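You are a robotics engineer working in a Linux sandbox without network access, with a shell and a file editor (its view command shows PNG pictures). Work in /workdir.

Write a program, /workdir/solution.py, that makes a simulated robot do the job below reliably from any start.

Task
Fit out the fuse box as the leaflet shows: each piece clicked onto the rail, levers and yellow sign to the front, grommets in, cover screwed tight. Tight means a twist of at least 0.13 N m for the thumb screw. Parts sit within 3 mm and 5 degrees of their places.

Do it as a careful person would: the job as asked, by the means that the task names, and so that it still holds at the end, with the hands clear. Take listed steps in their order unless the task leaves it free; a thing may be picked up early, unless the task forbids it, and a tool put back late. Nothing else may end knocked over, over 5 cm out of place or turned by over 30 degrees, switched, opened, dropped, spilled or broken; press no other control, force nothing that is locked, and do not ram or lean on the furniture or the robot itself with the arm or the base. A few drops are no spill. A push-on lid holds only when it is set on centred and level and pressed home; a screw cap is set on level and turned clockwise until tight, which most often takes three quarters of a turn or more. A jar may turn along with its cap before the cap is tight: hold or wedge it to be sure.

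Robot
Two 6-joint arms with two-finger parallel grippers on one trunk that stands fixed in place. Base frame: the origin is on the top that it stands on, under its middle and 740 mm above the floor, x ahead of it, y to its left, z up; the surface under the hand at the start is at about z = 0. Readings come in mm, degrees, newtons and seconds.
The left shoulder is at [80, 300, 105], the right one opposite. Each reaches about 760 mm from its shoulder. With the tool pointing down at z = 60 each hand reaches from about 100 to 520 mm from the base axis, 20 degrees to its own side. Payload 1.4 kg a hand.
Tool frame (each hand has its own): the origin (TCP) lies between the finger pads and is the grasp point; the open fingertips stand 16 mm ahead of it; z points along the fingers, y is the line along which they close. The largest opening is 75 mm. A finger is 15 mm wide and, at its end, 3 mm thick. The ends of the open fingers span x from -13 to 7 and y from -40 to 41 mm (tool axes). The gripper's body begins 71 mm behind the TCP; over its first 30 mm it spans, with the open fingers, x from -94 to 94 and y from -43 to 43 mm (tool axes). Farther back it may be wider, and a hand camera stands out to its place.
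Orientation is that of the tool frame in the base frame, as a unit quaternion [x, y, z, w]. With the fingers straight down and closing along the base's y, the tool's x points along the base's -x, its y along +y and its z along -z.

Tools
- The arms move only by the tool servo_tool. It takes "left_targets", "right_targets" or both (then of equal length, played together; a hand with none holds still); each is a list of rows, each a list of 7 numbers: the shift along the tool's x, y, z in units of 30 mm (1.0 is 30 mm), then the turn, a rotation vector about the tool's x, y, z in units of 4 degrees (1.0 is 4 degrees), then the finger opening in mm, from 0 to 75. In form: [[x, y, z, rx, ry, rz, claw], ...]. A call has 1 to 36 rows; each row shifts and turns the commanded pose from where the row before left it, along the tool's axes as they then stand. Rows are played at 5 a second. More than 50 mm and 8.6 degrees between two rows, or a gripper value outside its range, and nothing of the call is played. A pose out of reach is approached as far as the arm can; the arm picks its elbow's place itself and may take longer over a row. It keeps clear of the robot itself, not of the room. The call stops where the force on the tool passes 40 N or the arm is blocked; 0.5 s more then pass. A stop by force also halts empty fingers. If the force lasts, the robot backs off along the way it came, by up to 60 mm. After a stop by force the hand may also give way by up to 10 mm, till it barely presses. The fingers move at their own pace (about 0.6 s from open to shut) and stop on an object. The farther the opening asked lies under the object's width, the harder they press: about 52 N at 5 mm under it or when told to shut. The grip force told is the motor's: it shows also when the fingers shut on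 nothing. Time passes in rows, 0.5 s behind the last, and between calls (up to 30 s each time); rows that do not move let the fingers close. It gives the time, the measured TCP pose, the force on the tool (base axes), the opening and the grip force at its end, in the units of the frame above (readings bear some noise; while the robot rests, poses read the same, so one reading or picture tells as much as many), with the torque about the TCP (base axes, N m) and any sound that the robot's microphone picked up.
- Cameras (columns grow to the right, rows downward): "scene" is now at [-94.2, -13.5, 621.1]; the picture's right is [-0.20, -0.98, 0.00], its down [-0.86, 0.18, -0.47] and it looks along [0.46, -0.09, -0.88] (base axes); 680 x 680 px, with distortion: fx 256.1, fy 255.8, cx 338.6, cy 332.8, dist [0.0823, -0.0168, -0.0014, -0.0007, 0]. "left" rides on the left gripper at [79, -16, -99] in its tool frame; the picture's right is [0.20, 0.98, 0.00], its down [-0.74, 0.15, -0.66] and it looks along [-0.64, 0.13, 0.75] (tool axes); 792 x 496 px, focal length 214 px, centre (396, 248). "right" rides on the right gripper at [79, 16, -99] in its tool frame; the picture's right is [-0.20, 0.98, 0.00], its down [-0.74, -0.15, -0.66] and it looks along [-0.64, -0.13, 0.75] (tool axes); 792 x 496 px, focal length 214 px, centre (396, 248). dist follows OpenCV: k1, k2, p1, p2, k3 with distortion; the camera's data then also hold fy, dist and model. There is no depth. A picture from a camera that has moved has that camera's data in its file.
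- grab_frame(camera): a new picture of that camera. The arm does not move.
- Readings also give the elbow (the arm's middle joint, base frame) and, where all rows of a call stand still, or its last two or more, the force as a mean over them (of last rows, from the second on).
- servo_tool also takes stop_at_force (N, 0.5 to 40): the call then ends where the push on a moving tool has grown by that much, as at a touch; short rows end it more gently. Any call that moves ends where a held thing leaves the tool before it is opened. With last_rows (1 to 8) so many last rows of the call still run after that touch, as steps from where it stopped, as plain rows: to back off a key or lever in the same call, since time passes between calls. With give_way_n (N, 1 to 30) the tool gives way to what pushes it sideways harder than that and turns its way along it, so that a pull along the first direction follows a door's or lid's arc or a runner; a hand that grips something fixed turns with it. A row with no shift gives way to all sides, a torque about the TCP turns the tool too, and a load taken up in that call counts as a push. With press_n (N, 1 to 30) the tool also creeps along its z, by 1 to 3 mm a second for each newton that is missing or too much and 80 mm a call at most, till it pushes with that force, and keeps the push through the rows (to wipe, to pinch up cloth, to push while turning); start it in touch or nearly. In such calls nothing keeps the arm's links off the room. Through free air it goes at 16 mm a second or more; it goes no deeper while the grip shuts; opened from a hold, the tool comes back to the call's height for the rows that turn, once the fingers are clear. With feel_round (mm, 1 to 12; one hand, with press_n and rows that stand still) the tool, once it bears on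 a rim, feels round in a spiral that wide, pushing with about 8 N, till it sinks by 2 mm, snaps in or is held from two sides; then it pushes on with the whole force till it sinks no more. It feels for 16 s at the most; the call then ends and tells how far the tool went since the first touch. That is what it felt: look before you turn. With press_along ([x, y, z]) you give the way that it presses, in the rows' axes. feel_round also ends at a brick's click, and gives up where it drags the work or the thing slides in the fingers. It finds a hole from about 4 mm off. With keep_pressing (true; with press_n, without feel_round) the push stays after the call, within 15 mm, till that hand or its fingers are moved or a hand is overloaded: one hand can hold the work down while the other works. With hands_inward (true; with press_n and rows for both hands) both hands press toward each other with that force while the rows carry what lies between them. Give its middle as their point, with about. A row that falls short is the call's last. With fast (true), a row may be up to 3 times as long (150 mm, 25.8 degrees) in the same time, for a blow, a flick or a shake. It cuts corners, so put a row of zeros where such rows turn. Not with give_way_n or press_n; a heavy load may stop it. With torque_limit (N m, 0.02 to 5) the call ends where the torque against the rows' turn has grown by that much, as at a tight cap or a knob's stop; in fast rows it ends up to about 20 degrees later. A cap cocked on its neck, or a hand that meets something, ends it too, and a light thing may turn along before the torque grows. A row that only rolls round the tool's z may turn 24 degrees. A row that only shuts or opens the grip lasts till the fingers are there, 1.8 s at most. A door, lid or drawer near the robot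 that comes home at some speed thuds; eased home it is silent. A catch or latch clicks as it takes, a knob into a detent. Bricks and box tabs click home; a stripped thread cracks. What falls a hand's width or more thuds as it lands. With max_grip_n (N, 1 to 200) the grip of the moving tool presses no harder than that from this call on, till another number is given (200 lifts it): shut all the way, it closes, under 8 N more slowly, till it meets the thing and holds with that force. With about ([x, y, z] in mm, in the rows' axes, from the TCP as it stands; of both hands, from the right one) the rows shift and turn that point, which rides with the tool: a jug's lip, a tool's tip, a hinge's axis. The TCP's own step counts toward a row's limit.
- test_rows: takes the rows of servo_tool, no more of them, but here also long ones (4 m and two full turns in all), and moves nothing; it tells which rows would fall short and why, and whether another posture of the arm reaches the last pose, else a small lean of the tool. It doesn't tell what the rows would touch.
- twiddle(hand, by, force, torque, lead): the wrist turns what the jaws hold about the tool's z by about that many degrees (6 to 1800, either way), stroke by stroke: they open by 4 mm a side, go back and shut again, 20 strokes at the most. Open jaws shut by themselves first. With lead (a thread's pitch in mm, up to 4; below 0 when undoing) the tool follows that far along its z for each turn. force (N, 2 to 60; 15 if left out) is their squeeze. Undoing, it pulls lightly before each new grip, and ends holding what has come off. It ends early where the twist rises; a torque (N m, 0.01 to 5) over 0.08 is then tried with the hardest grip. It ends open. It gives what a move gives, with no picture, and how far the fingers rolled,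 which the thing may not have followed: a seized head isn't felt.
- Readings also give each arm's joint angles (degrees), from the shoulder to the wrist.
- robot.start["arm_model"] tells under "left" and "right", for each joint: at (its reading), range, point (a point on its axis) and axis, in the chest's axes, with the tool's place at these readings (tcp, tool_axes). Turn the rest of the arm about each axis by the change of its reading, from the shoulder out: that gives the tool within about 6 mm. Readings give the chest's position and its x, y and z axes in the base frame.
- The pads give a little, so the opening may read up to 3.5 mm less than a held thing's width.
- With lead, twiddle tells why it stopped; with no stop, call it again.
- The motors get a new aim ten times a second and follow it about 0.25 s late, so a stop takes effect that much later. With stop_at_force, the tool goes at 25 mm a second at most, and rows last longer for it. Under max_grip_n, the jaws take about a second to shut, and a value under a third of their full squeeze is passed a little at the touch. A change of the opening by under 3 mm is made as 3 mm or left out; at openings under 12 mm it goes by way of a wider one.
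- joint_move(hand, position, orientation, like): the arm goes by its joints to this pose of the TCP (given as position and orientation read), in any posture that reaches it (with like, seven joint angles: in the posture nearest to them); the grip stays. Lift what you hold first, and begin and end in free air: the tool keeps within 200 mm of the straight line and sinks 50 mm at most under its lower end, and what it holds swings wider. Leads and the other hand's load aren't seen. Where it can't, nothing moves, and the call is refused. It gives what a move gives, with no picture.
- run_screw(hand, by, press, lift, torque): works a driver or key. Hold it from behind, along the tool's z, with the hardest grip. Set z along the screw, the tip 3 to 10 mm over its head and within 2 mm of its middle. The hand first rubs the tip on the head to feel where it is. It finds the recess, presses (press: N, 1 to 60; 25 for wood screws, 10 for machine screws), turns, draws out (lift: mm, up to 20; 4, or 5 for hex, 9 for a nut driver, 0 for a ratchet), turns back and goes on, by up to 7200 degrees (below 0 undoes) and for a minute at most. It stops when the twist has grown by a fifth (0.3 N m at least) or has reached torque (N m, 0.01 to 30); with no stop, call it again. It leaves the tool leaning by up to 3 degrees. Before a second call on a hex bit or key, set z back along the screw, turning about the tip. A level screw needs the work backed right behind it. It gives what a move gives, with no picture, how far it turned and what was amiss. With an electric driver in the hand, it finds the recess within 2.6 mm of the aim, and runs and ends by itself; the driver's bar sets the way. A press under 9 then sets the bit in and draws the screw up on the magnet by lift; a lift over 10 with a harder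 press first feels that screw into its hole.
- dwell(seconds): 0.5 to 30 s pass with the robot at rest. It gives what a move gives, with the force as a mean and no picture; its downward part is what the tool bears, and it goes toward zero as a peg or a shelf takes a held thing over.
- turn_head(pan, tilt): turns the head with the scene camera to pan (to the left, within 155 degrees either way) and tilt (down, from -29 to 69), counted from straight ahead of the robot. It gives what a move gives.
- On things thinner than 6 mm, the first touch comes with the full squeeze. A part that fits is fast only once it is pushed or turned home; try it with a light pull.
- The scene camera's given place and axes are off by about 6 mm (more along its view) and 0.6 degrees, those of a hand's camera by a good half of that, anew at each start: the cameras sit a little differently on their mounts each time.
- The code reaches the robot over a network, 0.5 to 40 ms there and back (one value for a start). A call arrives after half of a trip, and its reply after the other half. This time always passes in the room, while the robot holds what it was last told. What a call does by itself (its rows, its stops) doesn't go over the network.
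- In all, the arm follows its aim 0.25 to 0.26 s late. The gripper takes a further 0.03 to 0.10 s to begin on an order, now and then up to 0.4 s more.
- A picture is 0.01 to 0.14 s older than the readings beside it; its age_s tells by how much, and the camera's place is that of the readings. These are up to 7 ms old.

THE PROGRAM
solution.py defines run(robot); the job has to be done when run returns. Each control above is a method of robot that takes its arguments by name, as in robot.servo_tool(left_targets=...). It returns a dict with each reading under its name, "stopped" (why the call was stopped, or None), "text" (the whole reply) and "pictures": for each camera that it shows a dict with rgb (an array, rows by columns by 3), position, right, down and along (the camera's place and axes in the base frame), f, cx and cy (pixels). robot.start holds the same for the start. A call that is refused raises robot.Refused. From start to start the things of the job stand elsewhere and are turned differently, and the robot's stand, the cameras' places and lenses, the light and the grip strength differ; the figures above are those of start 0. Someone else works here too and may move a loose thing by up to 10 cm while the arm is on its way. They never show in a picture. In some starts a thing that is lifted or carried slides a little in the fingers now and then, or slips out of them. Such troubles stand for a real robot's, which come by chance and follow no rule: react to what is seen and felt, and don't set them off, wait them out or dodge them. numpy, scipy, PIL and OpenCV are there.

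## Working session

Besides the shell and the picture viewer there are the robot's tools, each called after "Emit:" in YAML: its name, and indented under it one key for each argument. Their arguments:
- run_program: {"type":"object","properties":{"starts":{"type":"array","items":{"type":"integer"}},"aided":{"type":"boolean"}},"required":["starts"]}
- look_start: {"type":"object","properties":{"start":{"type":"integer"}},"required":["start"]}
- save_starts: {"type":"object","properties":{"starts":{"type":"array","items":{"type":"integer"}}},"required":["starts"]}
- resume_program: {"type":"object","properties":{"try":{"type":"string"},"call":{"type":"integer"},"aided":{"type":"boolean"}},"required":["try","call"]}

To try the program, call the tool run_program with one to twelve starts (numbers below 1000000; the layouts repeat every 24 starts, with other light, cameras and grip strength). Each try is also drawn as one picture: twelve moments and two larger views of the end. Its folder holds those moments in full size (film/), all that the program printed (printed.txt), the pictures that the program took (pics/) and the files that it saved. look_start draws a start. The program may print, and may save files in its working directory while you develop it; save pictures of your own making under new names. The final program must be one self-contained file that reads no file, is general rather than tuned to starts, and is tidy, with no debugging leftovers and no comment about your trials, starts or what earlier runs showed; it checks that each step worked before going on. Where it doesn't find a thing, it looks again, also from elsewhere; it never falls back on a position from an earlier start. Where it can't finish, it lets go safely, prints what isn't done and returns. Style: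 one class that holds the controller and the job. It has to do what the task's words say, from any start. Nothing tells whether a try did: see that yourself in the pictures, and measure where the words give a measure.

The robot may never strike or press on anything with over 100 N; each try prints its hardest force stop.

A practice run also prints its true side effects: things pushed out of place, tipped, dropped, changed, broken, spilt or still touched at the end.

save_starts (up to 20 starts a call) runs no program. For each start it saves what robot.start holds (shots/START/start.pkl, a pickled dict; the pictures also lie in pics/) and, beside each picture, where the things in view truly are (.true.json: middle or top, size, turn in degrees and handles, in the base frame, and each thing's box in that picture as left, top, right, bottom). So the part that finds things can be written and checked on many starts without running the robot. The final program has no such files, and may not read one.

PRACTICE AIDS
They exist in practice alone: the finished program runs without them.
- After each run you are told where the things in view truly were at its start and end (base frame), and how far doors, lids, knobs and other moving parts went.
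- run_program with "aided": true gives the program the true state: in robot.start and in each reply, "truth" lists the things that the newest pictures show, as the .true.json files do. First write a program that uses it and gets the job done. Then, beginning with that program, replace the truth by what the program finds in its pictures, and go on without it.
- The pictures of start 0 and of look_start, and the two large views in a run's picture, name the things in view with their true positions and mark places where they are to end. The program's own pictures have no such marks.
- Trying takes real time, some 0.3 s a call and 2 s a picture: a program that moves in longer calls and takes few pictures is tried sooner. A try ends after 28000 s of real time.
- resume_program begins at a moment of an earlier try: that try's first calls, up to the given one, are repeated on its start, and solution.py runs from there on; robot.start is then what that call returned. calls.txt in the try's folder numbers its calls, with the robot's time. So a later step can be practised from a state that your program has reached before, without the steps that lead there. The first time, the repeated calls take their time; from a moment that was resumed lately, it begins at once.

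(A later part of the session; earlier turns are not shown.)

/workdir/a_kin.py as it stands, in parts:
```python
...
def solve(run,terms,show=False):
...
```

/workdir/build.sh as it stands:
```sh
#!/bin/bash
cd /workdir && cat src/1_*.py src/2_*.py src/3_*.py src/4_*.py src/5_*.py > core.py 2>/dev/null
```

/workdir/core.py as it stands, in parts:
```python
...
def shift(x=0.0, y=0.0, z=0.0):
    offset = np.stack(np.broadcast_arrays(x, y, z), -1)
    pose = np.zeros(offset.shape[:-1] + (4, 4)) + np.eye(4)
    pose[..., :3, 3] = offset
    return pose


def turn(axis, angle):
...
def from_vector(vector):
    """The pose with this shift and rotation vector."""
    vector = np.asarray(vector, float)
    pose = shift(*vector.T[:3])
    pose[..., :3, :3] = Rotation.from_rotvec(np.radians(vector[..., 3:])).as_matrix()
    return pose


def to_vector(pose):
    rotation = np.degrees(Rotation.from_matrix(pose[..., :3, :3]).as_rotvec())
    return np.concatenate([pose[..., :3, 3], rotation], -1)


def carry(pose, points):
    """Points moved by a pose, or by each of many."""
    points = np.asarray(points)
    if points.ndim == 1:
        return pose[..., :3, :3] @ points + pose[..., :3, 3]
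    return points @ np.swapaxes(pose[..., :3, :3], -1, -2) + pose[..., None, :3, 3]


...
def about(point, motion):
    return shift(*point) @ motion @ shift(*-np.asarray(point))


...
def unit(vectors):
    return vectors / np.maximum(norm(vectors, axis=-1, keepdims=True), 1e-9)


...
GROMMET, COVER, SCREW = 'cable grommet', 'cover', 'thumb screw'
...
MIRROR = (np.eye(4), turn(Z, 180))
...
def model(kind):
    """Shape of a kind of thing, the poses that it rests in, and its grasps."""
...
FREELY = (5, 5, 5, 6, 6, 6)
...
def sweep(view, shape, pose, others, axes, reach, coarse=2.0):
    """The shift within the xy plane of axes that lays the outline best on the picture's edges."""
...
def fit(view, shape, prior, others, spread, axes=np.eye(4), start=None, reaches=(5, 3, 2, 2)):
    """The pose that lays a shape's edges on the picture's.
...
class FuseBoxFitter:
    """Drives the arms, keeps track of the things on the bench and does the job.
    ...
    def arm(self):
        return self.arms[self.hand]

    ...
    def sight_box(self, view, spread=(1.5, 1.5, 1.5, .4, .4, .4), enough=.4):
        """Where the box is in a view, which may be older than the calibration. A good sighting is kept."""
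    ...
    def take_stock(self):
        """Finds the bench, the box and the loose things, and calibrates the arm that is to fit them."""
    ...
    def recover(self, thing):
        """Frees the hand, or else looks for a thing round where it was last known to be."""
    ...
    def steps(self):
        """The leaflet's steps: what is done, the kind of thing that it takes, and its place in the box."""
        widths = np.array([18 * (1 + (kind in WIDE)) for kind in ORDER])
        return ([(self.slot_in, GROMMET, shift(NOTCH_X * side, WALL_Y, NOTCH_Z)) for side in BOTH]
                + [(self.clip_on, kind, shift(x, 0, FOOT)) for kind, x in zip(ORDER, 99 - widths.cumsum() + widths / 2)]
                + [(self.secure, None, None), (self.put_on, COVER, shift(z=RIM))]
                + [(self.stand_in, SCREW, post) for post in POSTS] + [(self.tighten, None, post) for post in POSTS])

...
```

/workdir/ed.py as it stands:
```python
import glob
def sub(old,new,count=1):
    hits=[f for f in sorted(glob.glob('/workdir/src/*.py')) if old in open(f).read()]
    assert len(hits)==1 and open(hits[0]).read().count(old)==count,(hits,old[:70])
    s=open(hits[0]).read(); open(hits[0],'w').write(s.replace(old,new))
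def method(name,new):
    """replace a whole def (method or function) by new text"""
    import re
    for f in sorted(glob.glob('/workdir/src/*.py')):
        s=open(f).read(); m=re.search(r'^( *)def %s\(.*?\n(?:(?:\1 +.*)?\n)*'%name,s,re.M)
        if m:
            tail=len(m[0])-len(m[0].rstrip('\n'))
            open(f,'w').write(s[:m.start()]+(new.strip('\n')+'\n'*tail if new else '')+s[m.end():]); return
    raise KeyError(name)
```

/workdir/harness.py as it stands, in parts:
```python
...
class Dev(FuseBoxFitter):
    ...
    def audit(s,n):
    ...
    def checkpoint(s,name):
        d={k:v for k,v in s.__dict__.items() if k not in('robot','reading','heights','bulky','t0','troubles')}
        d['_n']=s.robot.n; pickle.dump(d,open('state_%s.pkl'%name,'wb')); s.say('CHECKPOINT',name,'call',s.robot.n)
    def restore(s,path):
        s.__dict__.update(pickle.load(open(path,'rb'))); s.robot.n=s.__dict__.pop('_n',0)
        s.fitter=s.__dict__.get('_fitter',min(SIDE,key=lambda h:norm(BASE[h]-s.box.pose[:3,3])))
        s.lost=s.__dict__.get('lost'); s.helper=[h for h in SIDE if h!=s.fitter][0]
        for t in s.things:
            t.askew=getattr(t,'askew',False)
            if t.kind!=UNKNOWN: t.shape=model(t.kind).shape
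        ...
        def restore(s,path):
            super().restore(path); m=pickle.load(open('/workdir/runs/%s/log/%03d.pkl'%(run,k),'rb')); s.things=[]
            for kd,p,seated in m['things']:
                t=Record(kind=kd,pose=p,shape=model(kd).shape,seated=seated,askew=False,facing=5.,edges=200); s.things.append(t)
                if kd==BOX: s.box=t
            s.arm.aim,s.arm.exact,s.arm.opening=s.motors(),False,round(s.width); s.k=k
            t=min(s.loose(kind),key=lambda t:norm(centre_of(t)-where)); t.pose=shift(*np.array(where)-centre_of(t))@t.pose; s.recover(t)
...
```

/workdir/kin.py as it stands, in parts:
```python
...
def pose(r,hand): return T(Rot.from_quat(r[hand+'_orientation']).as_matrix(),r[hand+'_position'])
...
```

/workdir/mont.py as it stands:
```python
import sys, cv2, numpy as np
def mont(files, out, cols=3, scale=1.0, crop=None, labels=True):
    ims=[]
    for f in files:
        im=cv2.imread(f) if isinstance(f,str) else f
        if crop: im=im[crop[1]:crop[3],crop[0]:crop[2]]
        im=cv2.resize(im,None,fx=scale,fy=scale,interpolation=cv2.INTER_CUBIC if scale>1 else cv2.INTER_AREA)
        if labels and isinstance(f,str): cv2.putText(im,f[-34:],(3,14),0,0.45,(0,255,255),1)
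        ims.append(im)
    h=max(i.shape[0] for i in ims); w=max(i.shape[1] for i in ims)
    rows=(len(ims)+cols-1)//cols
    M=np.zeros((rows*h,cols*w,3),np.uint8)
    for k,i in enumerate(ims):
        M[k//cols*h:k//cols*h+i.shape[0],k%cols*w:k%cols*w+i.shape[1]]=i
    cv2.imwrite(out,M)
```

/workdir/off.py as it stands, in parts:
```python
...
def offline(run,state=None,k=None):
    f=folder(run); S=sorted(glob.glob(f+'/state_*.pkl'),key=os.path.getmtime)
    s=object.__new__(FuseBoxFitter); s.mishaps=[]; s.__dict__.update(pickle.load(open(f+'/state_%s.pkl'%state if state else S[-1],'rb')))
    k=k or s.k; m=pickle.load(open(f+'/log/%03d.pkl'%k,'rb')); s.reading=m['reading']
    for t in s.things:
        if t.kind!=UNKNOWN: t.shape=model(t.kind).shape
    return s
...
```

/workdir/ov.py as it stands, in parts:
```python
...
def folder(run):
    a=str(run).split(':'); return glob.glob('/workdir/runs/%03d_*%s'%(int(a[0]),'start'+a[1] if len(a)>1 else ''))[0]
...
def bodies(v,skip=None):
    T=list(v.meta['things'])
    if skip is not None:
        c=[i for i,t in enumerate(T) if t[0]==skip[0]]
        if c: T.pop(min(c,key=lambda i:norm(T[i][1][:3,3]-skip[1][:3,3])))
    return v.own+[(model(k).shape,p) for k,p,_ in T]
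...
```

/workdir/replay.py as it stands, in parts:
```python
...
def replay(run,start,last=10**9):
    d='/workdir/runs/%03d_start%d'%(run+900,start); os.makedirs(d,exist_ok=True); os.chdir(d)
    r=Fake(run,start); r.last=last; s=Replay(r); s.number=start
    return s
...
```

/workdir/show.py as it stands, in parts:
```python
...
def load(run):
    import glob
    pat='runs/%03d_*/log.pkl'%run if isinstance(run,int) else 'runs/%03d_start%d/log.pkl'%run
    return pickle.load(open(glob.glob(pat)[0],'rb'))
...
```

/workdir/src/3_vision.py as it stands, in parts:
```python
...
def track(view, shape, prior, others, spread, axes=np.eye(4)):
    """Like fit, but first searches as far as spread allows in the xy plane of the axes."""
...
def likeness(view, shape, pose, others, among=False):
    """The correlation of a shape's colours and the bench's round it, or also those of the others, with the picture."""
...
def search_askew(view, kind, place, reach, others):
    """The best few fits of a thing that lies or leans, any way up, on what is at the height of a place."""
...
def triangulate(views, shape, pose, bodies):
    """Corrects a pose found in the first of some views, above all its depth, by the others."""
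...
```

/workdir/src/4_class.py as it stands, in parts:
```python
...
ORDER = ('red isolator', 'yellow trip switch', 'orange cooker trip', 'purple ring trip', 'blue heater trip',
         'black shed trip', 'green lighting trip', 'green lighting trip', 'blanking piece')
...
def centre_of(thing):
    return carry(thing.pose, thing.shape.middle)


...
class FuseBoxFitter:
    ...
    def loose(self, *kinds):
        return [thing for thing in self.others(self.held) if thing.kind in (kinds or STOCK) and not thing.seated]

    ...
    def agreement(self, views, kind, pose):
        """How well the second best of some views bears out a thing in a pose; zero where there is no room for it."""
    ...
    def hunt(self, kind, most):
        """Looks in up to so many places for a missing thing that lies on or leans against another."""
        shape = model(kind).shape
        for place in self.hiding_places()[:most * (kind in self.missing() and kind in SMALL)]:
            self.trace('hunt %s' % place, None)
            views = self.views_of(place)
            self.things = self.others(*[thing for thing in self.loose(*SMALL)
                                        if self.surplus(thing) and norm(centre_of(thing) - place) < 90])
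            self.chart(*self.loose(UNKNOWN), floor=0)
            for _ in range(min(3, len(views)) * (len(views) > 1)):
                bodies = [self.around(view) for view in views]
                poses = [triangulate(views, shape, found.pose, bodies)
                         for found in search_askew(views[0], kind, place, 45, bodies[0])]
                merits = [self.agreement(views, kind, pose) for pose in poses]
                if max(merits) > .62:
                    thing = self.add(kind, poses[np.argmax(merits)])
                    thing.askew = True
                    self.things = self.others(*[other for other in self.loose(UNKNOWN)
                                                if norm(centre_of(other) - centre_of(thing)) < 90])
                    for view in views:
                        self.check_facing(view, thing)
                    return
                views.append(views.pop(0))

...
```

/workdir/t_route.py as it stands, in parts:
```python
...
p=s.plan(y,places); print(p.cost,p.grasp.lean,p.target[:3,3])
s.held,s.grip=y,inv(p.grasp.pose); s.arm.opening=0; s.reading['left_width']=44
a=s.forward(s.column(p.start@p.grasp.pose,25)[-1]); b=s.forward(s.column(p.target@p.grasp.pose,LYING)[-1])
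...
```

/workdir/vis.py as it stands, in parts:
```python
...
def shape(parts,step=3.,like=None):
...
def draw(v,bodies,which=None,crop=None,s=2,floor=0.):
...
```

```bash
cd /workdir && mkdir -p old && cat src_bak7/*.py > old/core.py && cat > t_prep2.py <<'EOF'
import sys
if sys.argv[1]=='old': sys.path.insert(0,'/workdir/old'); import core; sys.path.pop(0)
from replay import *
import io,contextlib,copy
start=int(sys.argv[2]); R=np.random.default_rng(1)
s=replay(61,start); prep=s.prepare
def stop(*a): raise End
s.prepare=stop
with contextlib.redirect_stdout(io.StringIO()):
    try: s.take_stock()
    except End: pass
arms=copy.deepcopy(s.arms); files=list(s.robot.r.files); p0=s.box.pose.copy()
for k in range(int(sys.argv[4])):
    s.arms=copy.deepcopy(arms); s.arm.mount=s.arm.given_mount
    for a in s.arms.values(): a.mount=a.given_mount
    s.robot.r.files=list(files); d=R.uniform(-1,1,3)*float(sys.argv[3]); s.box.pose=shift(*d[:2])@p0@turn(Z,d[2]/8); sup=[]
    def sb(view,*a):
        f=FuseBoxFitter.sight_box(s,view,*a); sup.append('%.2f'%f.support); return f
    s.sight_box=sb
    with contextlib.redirect_stdout(io.StringIO()):
        try: prep(s.fitter)
        except RuntimeError as e: sup.append('FAIL')
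    print(d,s.arm.errors[:8],' '.join(sup[:9]),'|',' '.join(sup[18:]),flush=True)
EOF
(python t_prep2.py old 314 3 10 > a.txt 2>&1 &  python t_prep2.py new 314 15 8 > b.txt 2>&1; wait); cat a.txt; echo; cat b.txt | cut -c1-230
```

```text
[ 0.1  2.7 -2.1] [ -0.5   0.3   0.3  -0.4  -2.3   0.6  -2.7 -12.3] 0.38 0.30 0.58 0.62 0.75 0.75 0.80 0.79 0.65 | 
[ 2.7 -1.1 -0.5] [ -0.5   0.1   0.8  -0.9  -2.1   0.7  -0.5 -16.6] 0.47 0.53 0.59 0.42 0.72 0.76 0.80 0.80 0.65 | 
[ 2.  -0.5  0.3] [ -0.4   0.2   0.8  -0.9  -2.1   0.7  -1.1 -16.5] 0.46 0.54 0.59 0.46 0.72 0.76 0.80 0.80 0.65 | 
[-2.8  1.5  0.2] [ -0.4   0.1   0.7  -0.8  -2.2   0.7  -6.  -14.1] 0.47 0.47 0.58 0.47 0.79 0.77 0.80 0.80 0.67 | 
[-1.   1.7 -1.2] [-0.8 -0.3  0.9 -0.8 -2.3  0.9 -3.9 -9.8] 0.47 0.47 0.58 0.27 0.39 0.39 0.79 0.80 0.66 | 
[-0.3 -2.2 -0.6] [ -2.1   4.2  -1.1  -4.7  -1.1   1.9 -34.   -3. ] 0.43 0.41 0.66 0.31 0.20 0.20 0.51 0.32 0.18 | 
[-1.8 -1.4  1.5] [ -1.5   1.2   1.7  -3.3  -1.6   1.9 -14.7   1.5] 0.43 0.41 0.66 0.32 0.26 0.27 0.50 0.43 0.27 | 
[-1.3 -0.1  2.9] [ -0.1  -0.    0.9  -0.9  -2.    0.8  -3.9 -17.2] 0.44 0.53 0.47 0.71 0.73 0.77 0.80 0.79 0.67 | 
[2.8 1.3 0.2] [ -0.4   0.1   0.8  -0.9  -2.1   0.7  -0.4 -14.5] 0.47 0.53 0.59 0.43 0.72 0.76 0.80 0.80 0.65 | 
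[-1.3 -2.   2.8] [ -0.3  -0.3   0.9  -0.8  -2.3   0.9  -3.9 -15.6] 0.46 0.47 0.58 0.35 0.26 0.36 0.80 0.80 0.66 | 

[  0.4  13.5 -10.7] [-1.6  0.2  0.4 -0.4 -2.1  0.7 -3.2  2.5] 0.75 0.64 0.66 0.71 0.75 0.76 0.80 0.79 0.66 | 0.75 0.65 0.67 0.71 0.75 0.76 0.80 0.79 0.65
[13.5 -5.6 -2.3] [ -0.6   0.2   0.4  -0.4  -2.1   0.7  10.6 -20.8] 0.75 0.67 0.66 0.71 0.73 0.75 0.78 0.79 0.66 | 0.75 0.65 0.67 0.71 0.73 0.75 0.78 0.79 0.65
[ 9.8 -2.7  1.5] [ -0.1   0.2   0.4  -0.4  -2.1   0.7   7.3 -19.7] 0.75 0.68 0.66 0.71 0.73 0.75 0.79 0.79 0.65 | 0.75 0.65 0.67 0.71 0.73 0.75 0.79 0.79 0.65
[-14.2   7.6   1.1] [ -0.2   0.2   0.4  -0.4  -2.2   0.7 -16.7  -9.2] 0.75 0.68 0.66 0.71 0.80 0.78 0.81 0.79 0.66 | 0.75 0.71 0.67 0.71 0.80 0.77 0.81 0.79 0.65
[-5.1  8.7 -5.9] [-1.   0.2  0.4 -0.4 -2.2  0.7 -8.3 -4.7] 0.75 0.66 0.66 0.71 0.76 0.76 0.81 0.79 0.65 | 0.75 0.69 0.67 0.71 0.77 0.76 0.81 0.79 0.65
[ -1.4 -11.   -2.9] [ -0.7   0.2   0.4  -0.4  -2.1   0.7  -4.3 -25.8] 0.75 0.67 0.66 0.71 0.75 0.76 0.80 0.79 0.66 | 0.75 0.65 0.67 0.71 0.75 0.76 0.80 0.79 0.65
[-8.9 -7.1  7.5] [  0.6   0.2   0.4  -0.4  -2.1   0.7 -10.8 -27.1] 0.75 0.69 0.66 0.71 0.78 0.77 0.81 0.79 0.66 | 0.75 0.65 0.67 0.71 0.78 0.77 0.81 0.79 0.65
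[-6.6 -0.4 14.4] [  1.5   0.2   0.4  -0.4  -2.1   0.7  -7.8 -23.7] 0.75 0.65 0.66 0.71 0.78 0.77 0.81 0.79 0.66 | 0.75 0.65 0.67 0.71 0.78 0.77 0.81 0.79 0.65
```

```bash
cd /workdir && ls runs/061_start316/pics/*.png | xargs -n1 basename | sed 's/_left.png//; s/_right.png/R/; s/_scene.png/S/' | tr '\n' ' '; echo; sed -n 130,330p runs/061_start316/calls.txt | awk '{printf "%s:%d%s ", $1,$2,substr($4,1,1)} END {print ""}'
```

```text
000 000R 000S 002S 004S 006S 013S 015S 017S 026 028 029 033 037 042 046 049 053 058 061 065 070 075 079 084 088 093 106 119 139 149 166 173 178 181 196 201 205 209 212 217 221 225 228 232 236 240 244 247 252 256 261 264 269 273 277 281 285 289 295 298 301 305 309 312 315 318 322 326 330 335 338 342 346 349 352 356 361 364 367 370 373 376 380 383 387 390 393 396 400 404 408 412 415 419 423 427 432 435 438 441 448R 450R 451R 455R 460R 463R 467R 470R 474R 478R 481R 484R 487R 491R 494R 498R 502R 505R 509R 513R 516R 520R 524R 530 533 538 541 544 548 552 556 560 564 568 573 576 580 583 587 591 594 597 601 604 608 611 615 618 622 626 630 633 637 641 
130:308s 131:310s 132:311s 133:312s 134:314s 135:315s 136:316s 137:318s 138:319s 139:320s 140:322s 141:329s 142:330j 143:331s 144:331g 145:332s 146:334s 147:335s 148:340s 149:342s 150:344s 151:344g 152:349s 153:349j 154:350s 155:350g 156:354s 157:355j 158:355g 159:359s 160:360s 161:361s 162:361s 163:362s 164:364s 165:365s 166:368s 167:370s 168:372s 169:372j 170:374s 171:375j 172:375g 173:399s 174:400j 175:401s 176:401g 177:428s 178:429j 179:429g 180:451s 181:452j 182:452g 183:471s 184:471j 185:471g 186:502s 187:503j 188:504s 189:504g 190:535s 191:536j 192:536g 193:539s 194:540j 195:541s 196:541g 197:546s 198:547j 199:547g 200:553s 201:553j 202:554s 203:554g 204:586s 205:587j 206:587g 207:590s 208:591j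 209:592s 210:592g 211:596s 212:597j 213:598s 214:598g 215:601s 216:602j 217:602g 218:638s 219:643s 220:644j 221:644g 222:651s 223:657s 224:658j 225:658g 226:670s 227:671j 228:672s 229:672g 230:696s 231:696j 232:696g 233:731s 234:732j 235:733s 236:733g 237:763s 238:763j 239:764s 240:764g 241:793s 242:793j 243:793g 244:803s 245:807s 246:808j 247:808g 248:815s 249:816j 250:816s 251:816g 252:824s 253:825j 254:826s 255:826g 256:833s 257:837s 258:838j 259:839s 260:839g 261:850s 262:851j 263:851g 264:856s 265:857j 266:857g 267:875s 268:876j 269:877s 270:877g 271:892s 272:893j 273:893g 274:903s 275:903j 276:903g 277:915s 278:916j 279:916g 280:931s 281:931j 282:931g 283:943s 284:943j 285:943g 286:948s 287:948j 288:949s 289:949g 290:959s 291:960j 292:961s 293:961g 294:994s 295:995j 296:996s 297:996g 298:1015s 299:1016j 300:1016g 301:1050s 302:1051j 303:1051g 304:1079s 305:1079j 306:1081s 307:1081g 308:1087s 309:1087j 310:1087g 311:1091s 312:1092j 313:1092g 314:1098s 315:1099j 316:1100s 317:1100g 318:1136s 319:1137j 320:1138s 321:1138g 322:1141s 323:1142j 324:1142g 325:1145s 326:1146j 327:1146g 328:1152s 329:1153j 330:1153g 
```

```bash
cd /workdir && python -c "
from mont import mont
f='runs/061_start316/pics/%03d_left.png'
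mont([f%k for k in (173,178,181,196,201,205,209,212,217,221,225,228)],'v/a.png',3,.68)"
```

```text
(no output)
```

View /workdir/v/a.png

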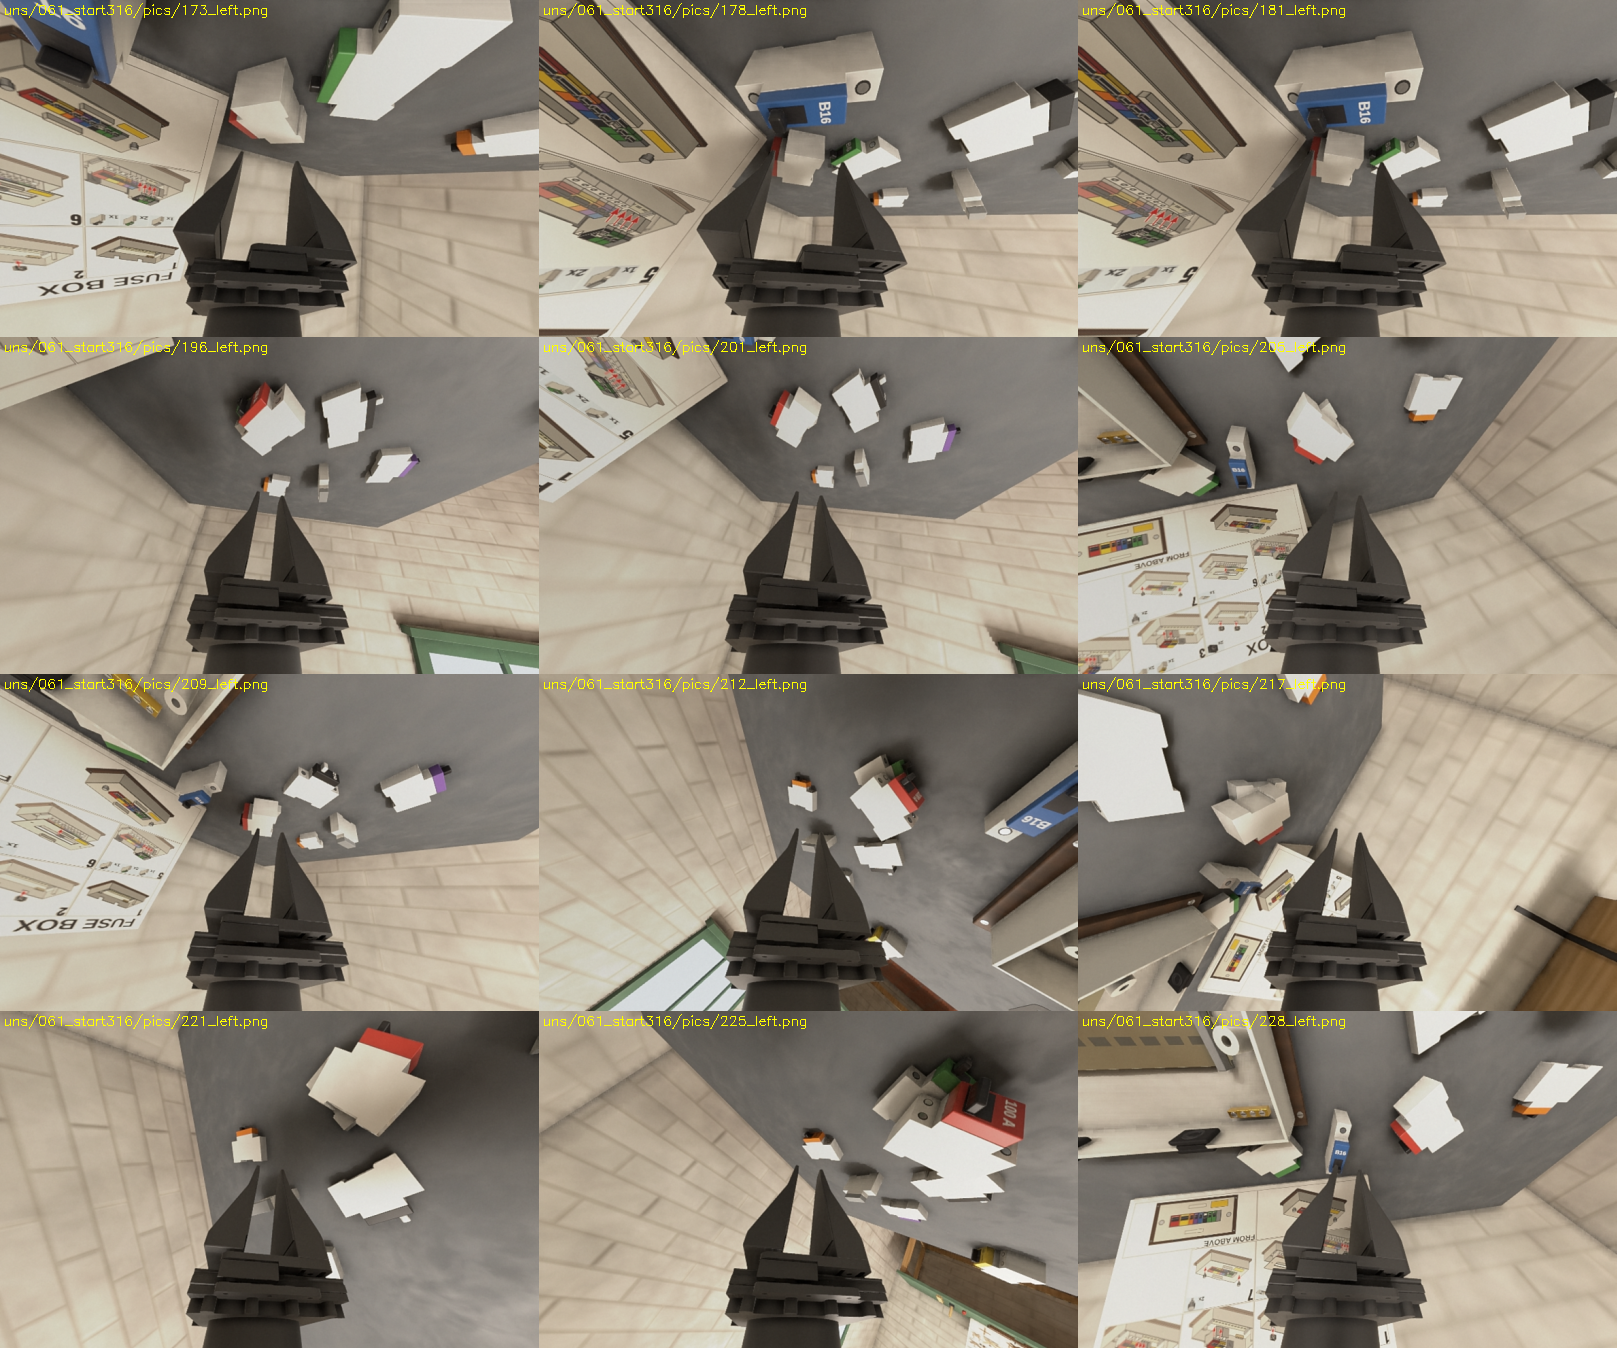

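```bash
cd /workdir && cat > t_316.py <<'EOF'
from replay import *
import io,contextlib
s=replay(61,316,88)
if not os.path.exists('st.pkl'):
    with contextlib.redirect_stdout(io.StringIO()):
        try: s.take_stock()
        except End: pass
    s.surveying=False; s.audit(316); s.checkpoint('x'); os.rename('state_x.pkl','st.pkl')
s=replay(61,316,int(sys.argv[1])); s.restore('st.pkl'); s.k=100
r=s.robot.r; r.files=[p for p in r.files if int(os.path.basename(p).split('_')[0])>=196]
for g,st in zip(s.loose(GROMMET),s.steps()): g.pose=s.box.pose@st[2]; g.seated=True
t=s.loose(ORDER[0])[0]; t.pose=shift(*(np.array([390,660,70])-centre_of(t)))@t.pose
s.reading['left_width']=0
try: FuseBoxFitter.recover(s,t)
except End: pass
s.audit(316)
EOF
timeout 570 python t_316.py 247 2>&1 | cut -c1-190 | grep -v "see \(yel\|ora\|pur\|blu\|bla\)"
```

```text
  map box [288.4 350.3  35.1]
  map leaflet  err [ 3.1  1.1 -0.5] [-89.9   0.    0. ] | y-90 t0 f0.0
  map cover    err [ 4.  -2.2  0.5] [ 7.   0.  -0.2] | y7 t0 f6.3
  map screw holder [224.4 -91.9   7.5]
  map thumb sc err [ 3.9 -1.8  0.4] [89.8  0.5 -0.4] | y-90 t0 f0.0
  map thumb sc err [ 4.5 -1.4 -0.1] [89.8  0.5 -0.4] | y-90 t0 f0.0
  map black sh err [ 3.2  0.6 -0.1] [-151.7   90. ] | y-151 t90 f11.3
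  map blue hea err [ 3.1  0.9 -0.6] [74.2 -0.2  0.1] | y74 t0 f13.3
  map purple r err [ 0.3 -0.1  1.1] [-165.3   90. ] | y-165 t90 f4.2
  map green li err [ 2.4  0.7 -0.9] [-58.6  90. ] | y-58 t90 f4.0
  map blanking err [ 0.3  0.9 -0.3] [-162.2   -0.1   -0.5] | y17 t0 f0.0
  map green li err [ 1.3  2.  -1.1] [24.3 90. ] | y25 t90 f2.9
  map red isol err [ 1.1  0.4 -1. ] [-36.  90.] | y-35 t90 f1.6
  map orange c err [ 2.9  0.  -0.5] [-3.6 90. ] | y-3 t90 f1.5
  map cable gr err [ 4.9 -1.4  1.4] [115.4   0.    0. ] | y-64 t0 f0.0
  map cable gr err [ 5.6 -1.5  0.3] [122.5  -0.1  -0. ] | y-58 t0 f0.0
  map yellow t err [0.5 0.4 1.2] [73. 90.] | y74 t90 f0.0
  missing set() bench 0.0 [ 699 1101   90  400] 1
29 t0 CHECKPOINT x call 29
PIC 196_left.png
30 t0 #101 see green lighting trip False 0.22 moved [ 0. -0.  0. -0. -0. -0.] facing 4.0 
30 t0 #101 id [387.  659.5] 290 -> None | thum 0.54/79/0.09/0.5
30 t0 #101 id [334.9 651.4] 108 -> None | 
30 t0 #101 id [415.6 712.8] 107 -> None | thum 0.40/80/0.23/0.7
30 t0 #101 id [342.3 716.4] 68 -> None | 
30 t0 #101 id [381.5 754.6] 32 -> None | 
PIC 201_left.png
31 t0 #102 id [397.2 657.4] 174 -> None | red  0.46/164/0.81/1.0 cabl 0.50/101/0.33/0.6 cabl 0.58/123/0.39/0.6 cabl 0.51/122/0.39/0.5
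31 t0 #102 id [339.8 651.7] 97 -> None | red  0.48/175/0.80/0.9
31 t0 #102 id [414.5 733.7] 70 -> None | 
31 t0 #102 id [356.4 709.9] 52 -> None | red  0.48/175/0.80/0.5 thum 0.40/65/0.06/0.7
31 t0 #102 id [428.5 690.1] 24 -> None | red  0.48/175/0.80/0.8 cabl 0.43/102/0.39/0.8 thum 0.58/87/-0.02/0.1
PIC 205_left.png
32 t0 #103 see green lighting trip True 0.92 moved [-0.2  1.3 -0.5  0.2 -0.1 -0. ] facing 5.1 
32 t0 #103 id [336.9 676.2] 135 -> None | red  0.43/138/0.80/0.3
32 t0 #103 id [411.6 651. ] 122 -> None | blan 0.43/123/0.55/0.1
32 t0 #103 id [416.1 714.9] 95 -> None | 
32 t0 #103 id [358.2 630.2] 49 -> None | 
32 t0 #103 id [370.7 711.7] 22 -> None | 
PIC 209_left.png
33 t0 #104 id [361.9 647.1] 98 -> None | cabl 0.43/84/0.44/0.5 cabl 0.47/95/0.44/0.6
33 t0 #104 id [427.2 680.3] 78 -> None | red  0.44/136/0.73/1.0 cabl 0.63/161/0.17/0.8 cabl 0.44/108/0.19/1.0 thum 0.43/62/0.18/0.7
33 t0 #104 id [338.1 691.4] 38 -> None | 
33 t0 #104 id [382.2 737.6] 24 -> None | cabl 0.47/89/0.44/0.5 cabl 0.50/77/0.41/0.5
PIC 212_left.png
34 t0 #105 id [390.6 663.7] 364 -> None | blac 0.35/100/0.55/0.8 cabl 0.46/74/0.40/0.4
34 t0 #105 id [404.6 713.8] 174 -> None | blac 0.35/100/0.55/0.9 cabl 0.48/60/0.17/0.3
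34 t0 #105 id [337.8 641.3] 104 -> None | 
34 t0 #105 id [313.7 695.1] 84 -> None | 
34 t0 #105 id [355.1 733.6] 29 -> None | 
34 t0 #105 id [382.4 841. ] 17 -> None | 
PIC 217_left.png
35 t0 #106 id [337.8 673.6] 159 -> None | blan 0.43/110/0.39/0.6 cabl 0.42/96/0.11/0.6
35 t0 #106 id [409.  618.9] 88 -> None | 
35 t0 #106 id [416.1 721.2] 80 -> None | blan 0.43/109/0.39/0.8
35 t0 #106 id [455.4 666.8] 67 -> None | 
35 t0 #106 id [358.8 626.8] 31 -> None | cabl 0.44/93/0.29/0.6
35 t0 #106 id [369.9 713.6] 22 -> None | blan 0.43/110/0.39/1.0
35 t0 hunt [378.5 687.9   0. ]
PIC 221_left.png
PIC 225_left.png
PIC 228_left.png
PIC 232_left.png
39 t0 agreement [373. 666.  37.] [0.45, 0.11, 0.45, 0.2]
39 t0 agreement [374. 667.  35.] [0.5, 0.11, 0.46, 0.28]
39 t0 agreement [373. 666.  34.] [0.49, 0.12, 0.47, 0.16]
39 t0 agreement [373. 666.  34.] [0.48, 0.11, 0.41, 0.14]
39 t0 agreement [368. 680.  25.] [0.44, 0.18, 0.11, 0.17]
39 t0 agreement [368. 679.  24.] [0.42, 0.2, 0.12, 0.16]
39 t0 agreement [376. 670.  59.] [0.18, 0.0, 0.15, 0.0]
39 t0 agreement [353. 683.  29.] [0.22, 0.13, 0.16, 0.14]
39 t0 agreement [377. 670.  23.] [0.45, 0.32, 0.41, 0.11]
39 t0 agreement [375. 668.  26.] [0.45, 0.17, 0.39, 0.12]
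39 t0 agreement [379. 671.  29.] [0.54, 0.15, 0.26, 0.13]
39 t0 agreement [373. 665.  33.] [0.45, 0.14, 0.3, 0.14]
39 t0 hunt [315. 635.   0.]
PIC 236_left.png
PIC 240_left.png
PIC 244_left.png
PIC 247_left.png
43 t0 agreement [358. 674.  36.] [0.37, 0.1, 0.18, 0.2]
43 t0 agreement [357. 676.  33.] [0.37, 0.11, 0.19, 0.21]
43 t0 agreement [366. 684.  36.] [0.74, 0.0, 0.0, 0.0]
43 t0 agreement [359. 684.  24.] [0.34, 0.18, 0.17, 0.23]
43 t0 agreement [358. 683.  25.] [0.35, 0.19, 0.17, 0.28]
  map box [288.4 350.3  35.1]
  map leaflet  err [ 3.1  1.1 -0.5] [-89.9   0.    0. ] | y-90 t0 f0.0
  map cover    err [ 4.  -2.2  0.5] [ 7.   0.  -0.2] | y7 t0 f6.3
  map screw holder [224.4 -91.9   7.5]
  map thumb sc err [ 3.9 -1.8  0.4] [89.8  0.5 -0.4] | y-90 t0 f0.0
  map thumb sc err [ 4.5 -1.4 -0.1] [89.8  0.5 -0.4] | y-90 t0 f0.0
  map black sh err [2.5 0.5 0.1] [-151.9   90. ] | y-151 t90 f22.8
  map blue hea err [ 1.3  2.2 -0.6] [74.8 -0.3  0.2] | y74 t0 f30.8
  map purple r err [ 2.  -0.7  0.7] [-165.3   90. ] | y-165 t90 f14.1
  map blanking err [ 2.8 -0.2  0. ] [-162.4   -0.4   -0.2] | y17 t0 f0.0
  map green li err [ 1.3  0.7 -1.3] [24.5 90. ] | y25 t90 f5.1
  map orange c err [ 1.7 -0.6 -0. ] [-3.6 90. ] | y-3 t90 f3.3
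  map cable gr err [ 44.8 489.4  43.4] [-89.9   0.    0. ] | y-64 t0 f0.0
  map cable gr err [ 44.9 369.4  43.4] [-89.9   0.    0. ] | y-64 t0 f0.0
  map yellow t err [0.5 0.4 1.2] [73. 90.] | y74 t90 f0.0
  map unknown [375. 665.  18.]
  map unknown [405. 635.  18.]
  map unknown [375. 635.  18.]
  map unknown [375. 695.  18.]
  map unknown [405. 695.  18.]
  map unknown [435. 665.  18.]
  map unknown [345. 665.  18.]
  map unknown [345. 635.  18.]
  map unknown [345. 695.  18.]
  map unknown [435. 695.  18.]
  map unknown [375. 725.  18.]
  map unknown [405. 725.  18.]
  map unknown [315. 665.  18.]
  map unknown [315. 635.  18.]
  map unknown [435. 725.  18.]
  map unknown [345. 725.  18.]
  map unknown [315. 695.  18.]
  map unknown [405. 755.  18.]
  missing {'red isolator', 'green lighting trip'} bench 0.0 [ 699 1101   90  400] 1
```

```bash
cd /workdir && cat > t_316b.py <<'EOF'
from off import *
run='961:316'; V=[load(run,k) for k in (107,108,109,110)]; s=offline(run,'x') if 0 else None
kind=ORDER[0]; shape=model(kind).shape; B=[bodies(v) for v in V]
best=None
for yaw in (-124,):
  for side in (90,-90):
    for mir in (0,180):
        p=shift(373.5,665,35)@turn(Z,yaw+(180 if side<0 else 0))@turn(Y,side)@turn(Z,mir)@shift(*-shape.middle)
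        F=[track(v,shape,p,b,(3,3,2,2,2,2)) for v,b in zip(V,B)]
        print(side,mir,['%.2f/%d/%.2f'%(f.support,f.count,likeness(v,shape,f.pose,b,True)) for f,v,b in zip(F,V,B)])
        if best is None or sum(f.support for f in F)>best[0]: best=(sum(f.support for f in F),F)
t=time.time(); C=search_askew(V[0],kind,np.array([378.5,687.9,0]),45,B[0]); print(time.time()-t)
P=[triangulate(V,shape,c.pose,B) for c in C]
for c,p in zip(C,P): print('%.2f'%c.support,carry(c.pose,shape.middle),carry(p,shape.middle),p[:3,:3].round(2).T.ravel())
mont([draw(v,[(kind,f.pose)],'auto',(400,300)) for v,f in zip(V,best[1])]+[draw(v,[(kind,P[0])],'auto',(400,300)) for v in V],'v/a.png',4)
EOF
python t_316b.py; sed -n 283,300p src/3_vision.py
```

```text
90 0 ['0.09/28/0.14', '0.12/36/0.11', '0.06/22/0.02', '0.06/23/-0.09']
90 180 ['0.09/28/0.32', '0.11/37/0.06', '0.05/21/0.13', '0.11/44/0.07']
-90 0 ['0.09/28/0.32', '0.11/37/0.06', '0.05/21/0.13', '0.11/44/0.07']
-90 180 ['0.09/28/0.14', '0.12/36/0.11', '0.06/22/0.02', '0.06/23/-0.09']
27.95165729522705
0.45 [373.6 667.3  36.5] [373.9 666.7  35.2] [-0.3 -0.3  0.9 -0.6 -0.7 -0.4  0.7 -0.7 -0. ]
0.45 [373.6 667.3  35.9] [374.  666.7  34.7] [ 0.2  0.3 -0.9  0.6  0.7  0.4  0.7 -0.7 -0. ]
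0.43 [371.9 665.7  40.8] [372.8 665.7  34.2] [-0.5 -0.5  0.7 -0.5 -0.5 -0.7  0.7 -0.7 -0. ]
0.42 [371.9 665.7  40.7] [372.9 665.9  33.7] [ 0.5  0.5 -0.7  0.5  0.5  0.7  0.7 -0.7 -0. ]
def triangulate(views, shape, pose, bodies):
    """Corrects a pose found in the first of some views, above all its depth, by the others."""
    sight = unit(carry(pose, shape.middle) - views[0].pose[:3, 3])
    pose = max(shift(*np.outer(sight, np.arange(-54, 30, 4))) @ pose,
               key=lambda pose: sum(sweep(view, shape, pose, others, view.pose, 4)[0]
                                    for view, others in zip(views[1:], bodies[1:])))
    for reach in (7, 5, 4, 3):
        fits = [fit(view, shape, pose, others, FREELY, reaches=(reach,)) for view, others in zip(views, bodies)]
        frame = pose @ fits[0].pivot
        step = np.linalg.solve(sum(found.information for found in fits), sum(
            found.information @ to_vector(inv(frame) @ found.pose @ found.pivot) for found in fits))
        pose = frame @ from_vector(step) @ inv(fits[0].pivot)
    return pose


def glints(view, shape, poses, others, reach):
    """Poses on the bench, each shifted to where a shiny shape looks most like the picture; the best come first."""
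    middle = carry(poses[0], shape.middle)
```

View /workdir/v/a.png

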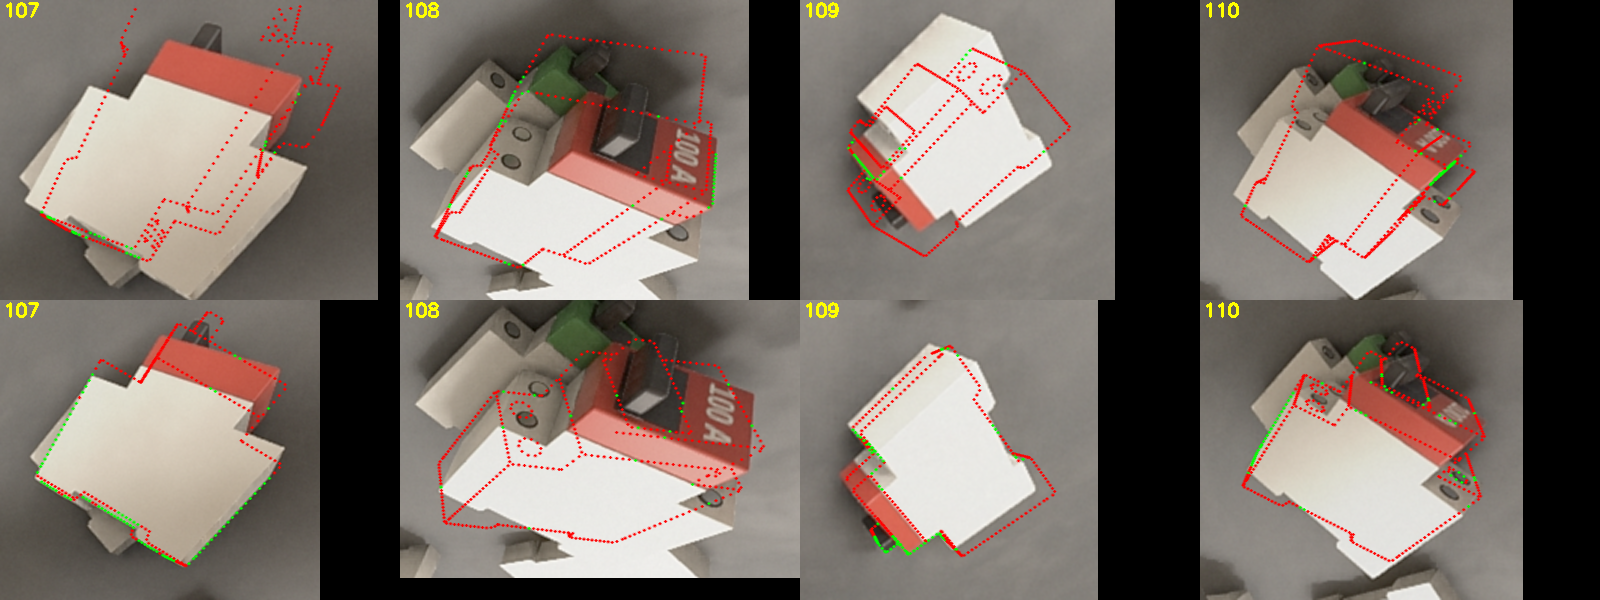

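```bash
cd /workdir && for f in runs/0[56]*/log.txt; do grep -n -A14 " hunt " $f | grep "hunt\|agreement" | head -7 | sed "s|^|$f |" | cut -c6-130; done | awk '{k=$1; c[k]++; if (c[k]<=4) print}' | head -70; grep -n "^FREELY\|^LOOSELY\|^ON_BENCH" src/3_vision.py
```

```text
059_start75/log.txt 4:263 t756 hunt [250. 340.  15.]
059_start75/log.txt 5-275 t776 agreement [235. 329.  50.] [0.92, 0.89, 0.84, 0.69]
059_start75/log.txt 6-275 t776 agreement [235. 329.  50.] [0.91, 0.89, 0.84, 0.67]
059_start75/log.txt 7-275 t776 agreement [292. 361.  53.] [0.42, 0.2, 0.0, 0.26]
060_start84/log.txt 144:233 t539 hunt [232.1 343.8  24. ]
060_start84/log.txt 145-245 t562 agreement [199. 341.  57.] [0.89, 0.92, 0.7, 0.77]
060_start84/log.txt 146-245 t562 agreement [199. 341.  57.] [0.79, 0.73, 0.65, 0.63]
060_start84/log.txt 147-245 t562 agreement [200. 340.  58.] [0.91, 0.88, 0.67, 0.78]
060_start85/log.txt 128:200 t467 hunt [289.3 279.5  24. ]
060_start85/log.txt 129-214 t489 agreement [241. 270.  58.] [0.44, 0.16, 0.0, 0.0]
060_start85/log.txt 130-214 t489 agreement [262. 282.  50.] [0.28, 0.53, 0.0, 0.0]
060_start85/log.txt 131-214 t489 agreement [239. 267.  54.] [0.0, 0.19, 0.0, 0.0]
060_start87/log.txt 160:237 t540 hunt [280.4 281.2  24. ]
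060_start87/log.txt 161-249 t562 agreement [272. 268.  56.] [0.9, 0.74, 0.89, 0.86]
060_start87/log.txt 162-249 t562 agreement [272. 268.  56.] [0.0, 0.0, 0.0, 0.76]
060_start87/log.txt 163-249 t562 agreement [327. 224.  44.] [0.23, 0.0, 0.0, 0.15]
060_start92/log.txt 366:861 t1542 hunt [271.1 558.3   0. ]
060_start92/log.txt 367-873 t1566 agreement [302. 531.  23.] [0.03, 0.0, 0.01, 0.2]
060_start92/log.txt 368-873 t1566 agreement [256. 521.  19.] [0.04, 0.0, 0.12, 0.07]
060_start92/log.txt 369-873 t1566 agreement [261. 525.  36.] [0.28, 0.04, 0.0, 0.09]
060_start93/log.txt 253:395 t942 hunt [196.6 567.2   0. ]
060_start93/log.txt 254-407 t988 agreement [210. 568.  18.] [0.88, 0.84, 0.94, 0.99]
060_start93/log.txt 255-407 t988 agreement [210. 568.  18.] [0.81, 0.78, 0.85, 0.93]
060_start93/log.txt 256-407 t988 agreement [210. 568.  18.] [0.81, 0.78, 0.85, 0.93]
3:LOOSELY = (8, 8, 1.5, .6, .6, 8)        # how far a thing may be from where it is expected: mm and degrees
4:ON_BENCH = (5, 5, 1.5, .6, .6, 4)
5:FREELY = (5, 5, 5, 6, 6, 6)
```

```bash
cd /workdir && grep "agreement\|hunt" runs/060_start85/log.txt | cut -c1-90 | head -30; cat > e2.py <<'EOF'
from ed import *
method('triangulate','''
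def fit_together(views, shape, pose, bodies, reaches):
    """The pose that fits several views at once, and the sum of its supports."""
    for reach in reaches:
        fits = [fit(view, shape, pose, others, FREELY, reaches=(reach,)) for view, others in zip(views, bodies)]
        frame = pose @ fits[0].pivot
        step = np.linalg.solve(sum(found.information for found in fits), sum(
            found.information @ to_vector(inv(frame) @ found.pose @ found.pivot) for found in fits))
        pose = frame @ from_vector(step) @ inv(fits[0].pivot)
    return Record(pose=pose, support=sum(found.support for found in fits))


def triangulate(views, shape, pose, bodies):
    """Corrects a pose found in the first of some views, above all its depth, by the others."""
    sight = unit(carry(pose, shape.middle) - views[0].pose[:3, 3])
    pose = max(shift(*np.outer(sight, np.arange(-54, 30, 4))) @ pose,
               key=lambda pose: sum(sweep(view, shape, pose, others, view.pose, 4)[0]
                                    for view, others in zip(views[1:], bodies[1:])))
    return fit_together(views, shape, pose, bodies, (7, 5, 4, 3))


def polish(views, shape, found, bodies):
    """Tilts a fit to several views this way and that for as long as it gets better."""
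    tilts = from_vector(np.c_[np.zeros((6, 3)), 14 * np.vstack([np.eye(3), -np.eye(3)])])
    for _ in range(4):
        best = max((fit_together(views, shape, pose, bodies, (10, 7, 5, 4, 3))
                    for pose in found.pose @ about(shape.middle, tilts)), key=lambda result: result.support)
        if best.support < found.support + .05:
            break
        found = best
    return found
''')
sub('''                poses = [triangulate(views, shape, found.pose, bodies)
                         for found in search_askew(views[0], kind, place, 45, bodies[0])]
                merits = [self.agreement(views, kind, pose) for pose in poses]
''','''                fits = sorted((triangulate(views, shape, found.pose, bodies)
                               for found in search_askew(views[0], kind, place, 45, bodies[0])),
                              key=lambda found: -found.support)
                best = polish(views, shape, fits[0], bodies).pose
                poses = [fit_together(views, shape, best @ way, bodies, (4, 3)).pose for way in MIRROR]
                poses += [found.pose for found in fits[1:]]
                merits = [self.agreement(views, kind, pose) for pose in poses]
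''')
EOF
python e2.py; ./build.sh; cat > t_hunt.py <<'EOF'
from off import *
def ks(run,n):
    L=open(folder(run)+'/log.txt').read().split('\n'); i=[i for i,l in enumerate(L) if ' hunt ' in l][n]; call=int(L[i].split()[0])
    place=np.array(re.findall(r'-?\d+\.?\d*',L[i].split('hunt')[1]),float); kind=[l for l in L[:i] if 'RECOVER' in l][-1].split('RECOVER ')[1].split(' held')[0]
    K=[int(p[-7:-4]) for p in sorted(glob.glob(folder(run)+'/log/*.pkl')) if pickle.load(open(p,'rb'))['call']>call][:4]
    return run,K,kind,place
cases={'a':[('961:316',[107,108,109,110],ORDER[0],np.array([378.5,687.9,0])),('961:316',[111,112,113,114],ORDER[0],np.array([315,635,0.]))],'b':[ks('60:85',0),ks('60:84',0),ks('60:87',0)]}[sys.argv[1]]
for run,K,kind,place in cases:
  V=[load(run,k) for k in K]; shape=model(kind).shape
  for r in range(3 if run[0]=='9' or run=='60:85' else 1):
    B=[bodies(v) for v in V]; t=time.time()
    F=sorted((triangulate(V,shape,c.pose,B) for c in search_askew(V[0],kind,place,45,B[0])),key=lambda f:-f.support); t1=time.time()
    P=polish(V,shape,F[0],B)
    print(run,r,kind,' '.join('%.2f'%f.support for f in F),'-> %.2f'%P.support,carry(P.pose,shape.middle),P.pose[2,:3].round(2),['%.2f'%track(v,shape,P.pose,b,(3,3,2,2,2,2)).support for v,b in zip(V,B)],'%.0f+%.0fs'%(t1-t,time.time()-t1),flush=True)
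    V.append(V.pop(0))
EOF
(python t_hunt.py a > a.txt 2>&1 & python t_hunt.py b > b.txt 2>&1; wait); cat a.txt b.txt
```

```text
200 t467 hunt [289.3 279.5  24. ]
214 t489 agreement [241. 270.  58.] [0.44, 0.16, 0.0, 0.0]
214 t489 agreement [262. 282.  50.] [0.28, 0.53, 0.0, 0.0]
214 t489 agreement [239. 267.  54.] [0.0, 0.19, 0.0, 0.0]
214 t489 agreement [321. 275.  60.] [0.27, 0.0, 0.0, 0.0]
214 t489 agreement [260. 285.  56.] [0.74, 0.74, 0.71, 0.85]
214 t489 agreement [260. 285.  56.] [0.0, 0.0, 0.0, 0.0]
214 t489 agreement [275. 284.  62.] [0.25, 0.16, 0.14, 0.14]
214 t489 agreement [290. 315. 107.] [0.13, 0.0, 0.0, 0.0]
961:316 0 red isolator 1.07 1.01 1.00 0.94 -> 1.07 [372.8 665.7  34.2] [ 0.7 -0.7 -0. ] ['0.49', '0.12', '0.46', '0.16'] 28+2s
961:316 1 red isolator 0.69 0.60 0.51 0.39 -> 0.69 [368.  679.6  24. ] [-0.6 -0.6 -0.6] ['0.44', '0.21', '0.12', '0.15'] 36+2s
961:316 2 red isolator 1.04 0.98 0.94 0.81 -> 1.04 [374.9 667.9  29. ] [ 0.5 -0.8 -0. ] ['0.57', '0.16', '0.36', '0.14'] 26+1s
961:316 0 red isolator 0.79 0.77 0.70 0.56 -> 0.79 [357.5 674.1  36.4] [ 0.7  0.3 -0.7] ['0.37', '0.10', '0.18', '0.20'] 27+2s
961:316 1 red isolator 1.17 1.16 1.14 1.01 -> 1.17 [366.3 683.6  36.3] [-0.  -0.4  0.9] ['0.74', '0.15', '0.19', '0.18'] 27+2s
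961:316 2 red isolator 0.95 0.95 0.76 0.75 -> 0.95 [358.4 683.2  24.5] [ 0.8  0.5 -0.1] ['0.35', '0.19', '0.17', '0.28'] 27+2s
60:85 0 red isolator 0.82 0.68 0.53 0.31 -> 1.61 [261.4 284.   53.4] [-0.   0.2  1. ] ['0.85', '0.75', '0.72', '0.66'] 44+6s
60:85 1 red isolator 3.12 2.58 0.52 0.40 -> 3.12 [260.4 284.7  56. ] [0.  0.1 1. ] ['0.73', '0.75', '0.71', '0.85'] 42+2s
60:85 2 red isolator 0.73 0.68 0.46 0.44 -> 0.80 [323.3 257.4  33.4] [ 0.6  0.6 -0.5] ['0.29', '0.28', '0.20', '0.15'] 36+6s
60:84 0 yellow trip switch 3.29 2.83 1.93 0.85 -> 3.29 [198.7 341.1  56.7] [0.8 0.1 0.6] ['0.89', '0.92', '0.70', '0.77'] 47+3s
60:87 0 red isolator 3.44 2.94 0.76 0.74 -> 3.44 [271.6 267.7  56.4] [-0.   0.1  1. ] ['0.90', '0.74', '0.89', '0.86'] 40+3s
```

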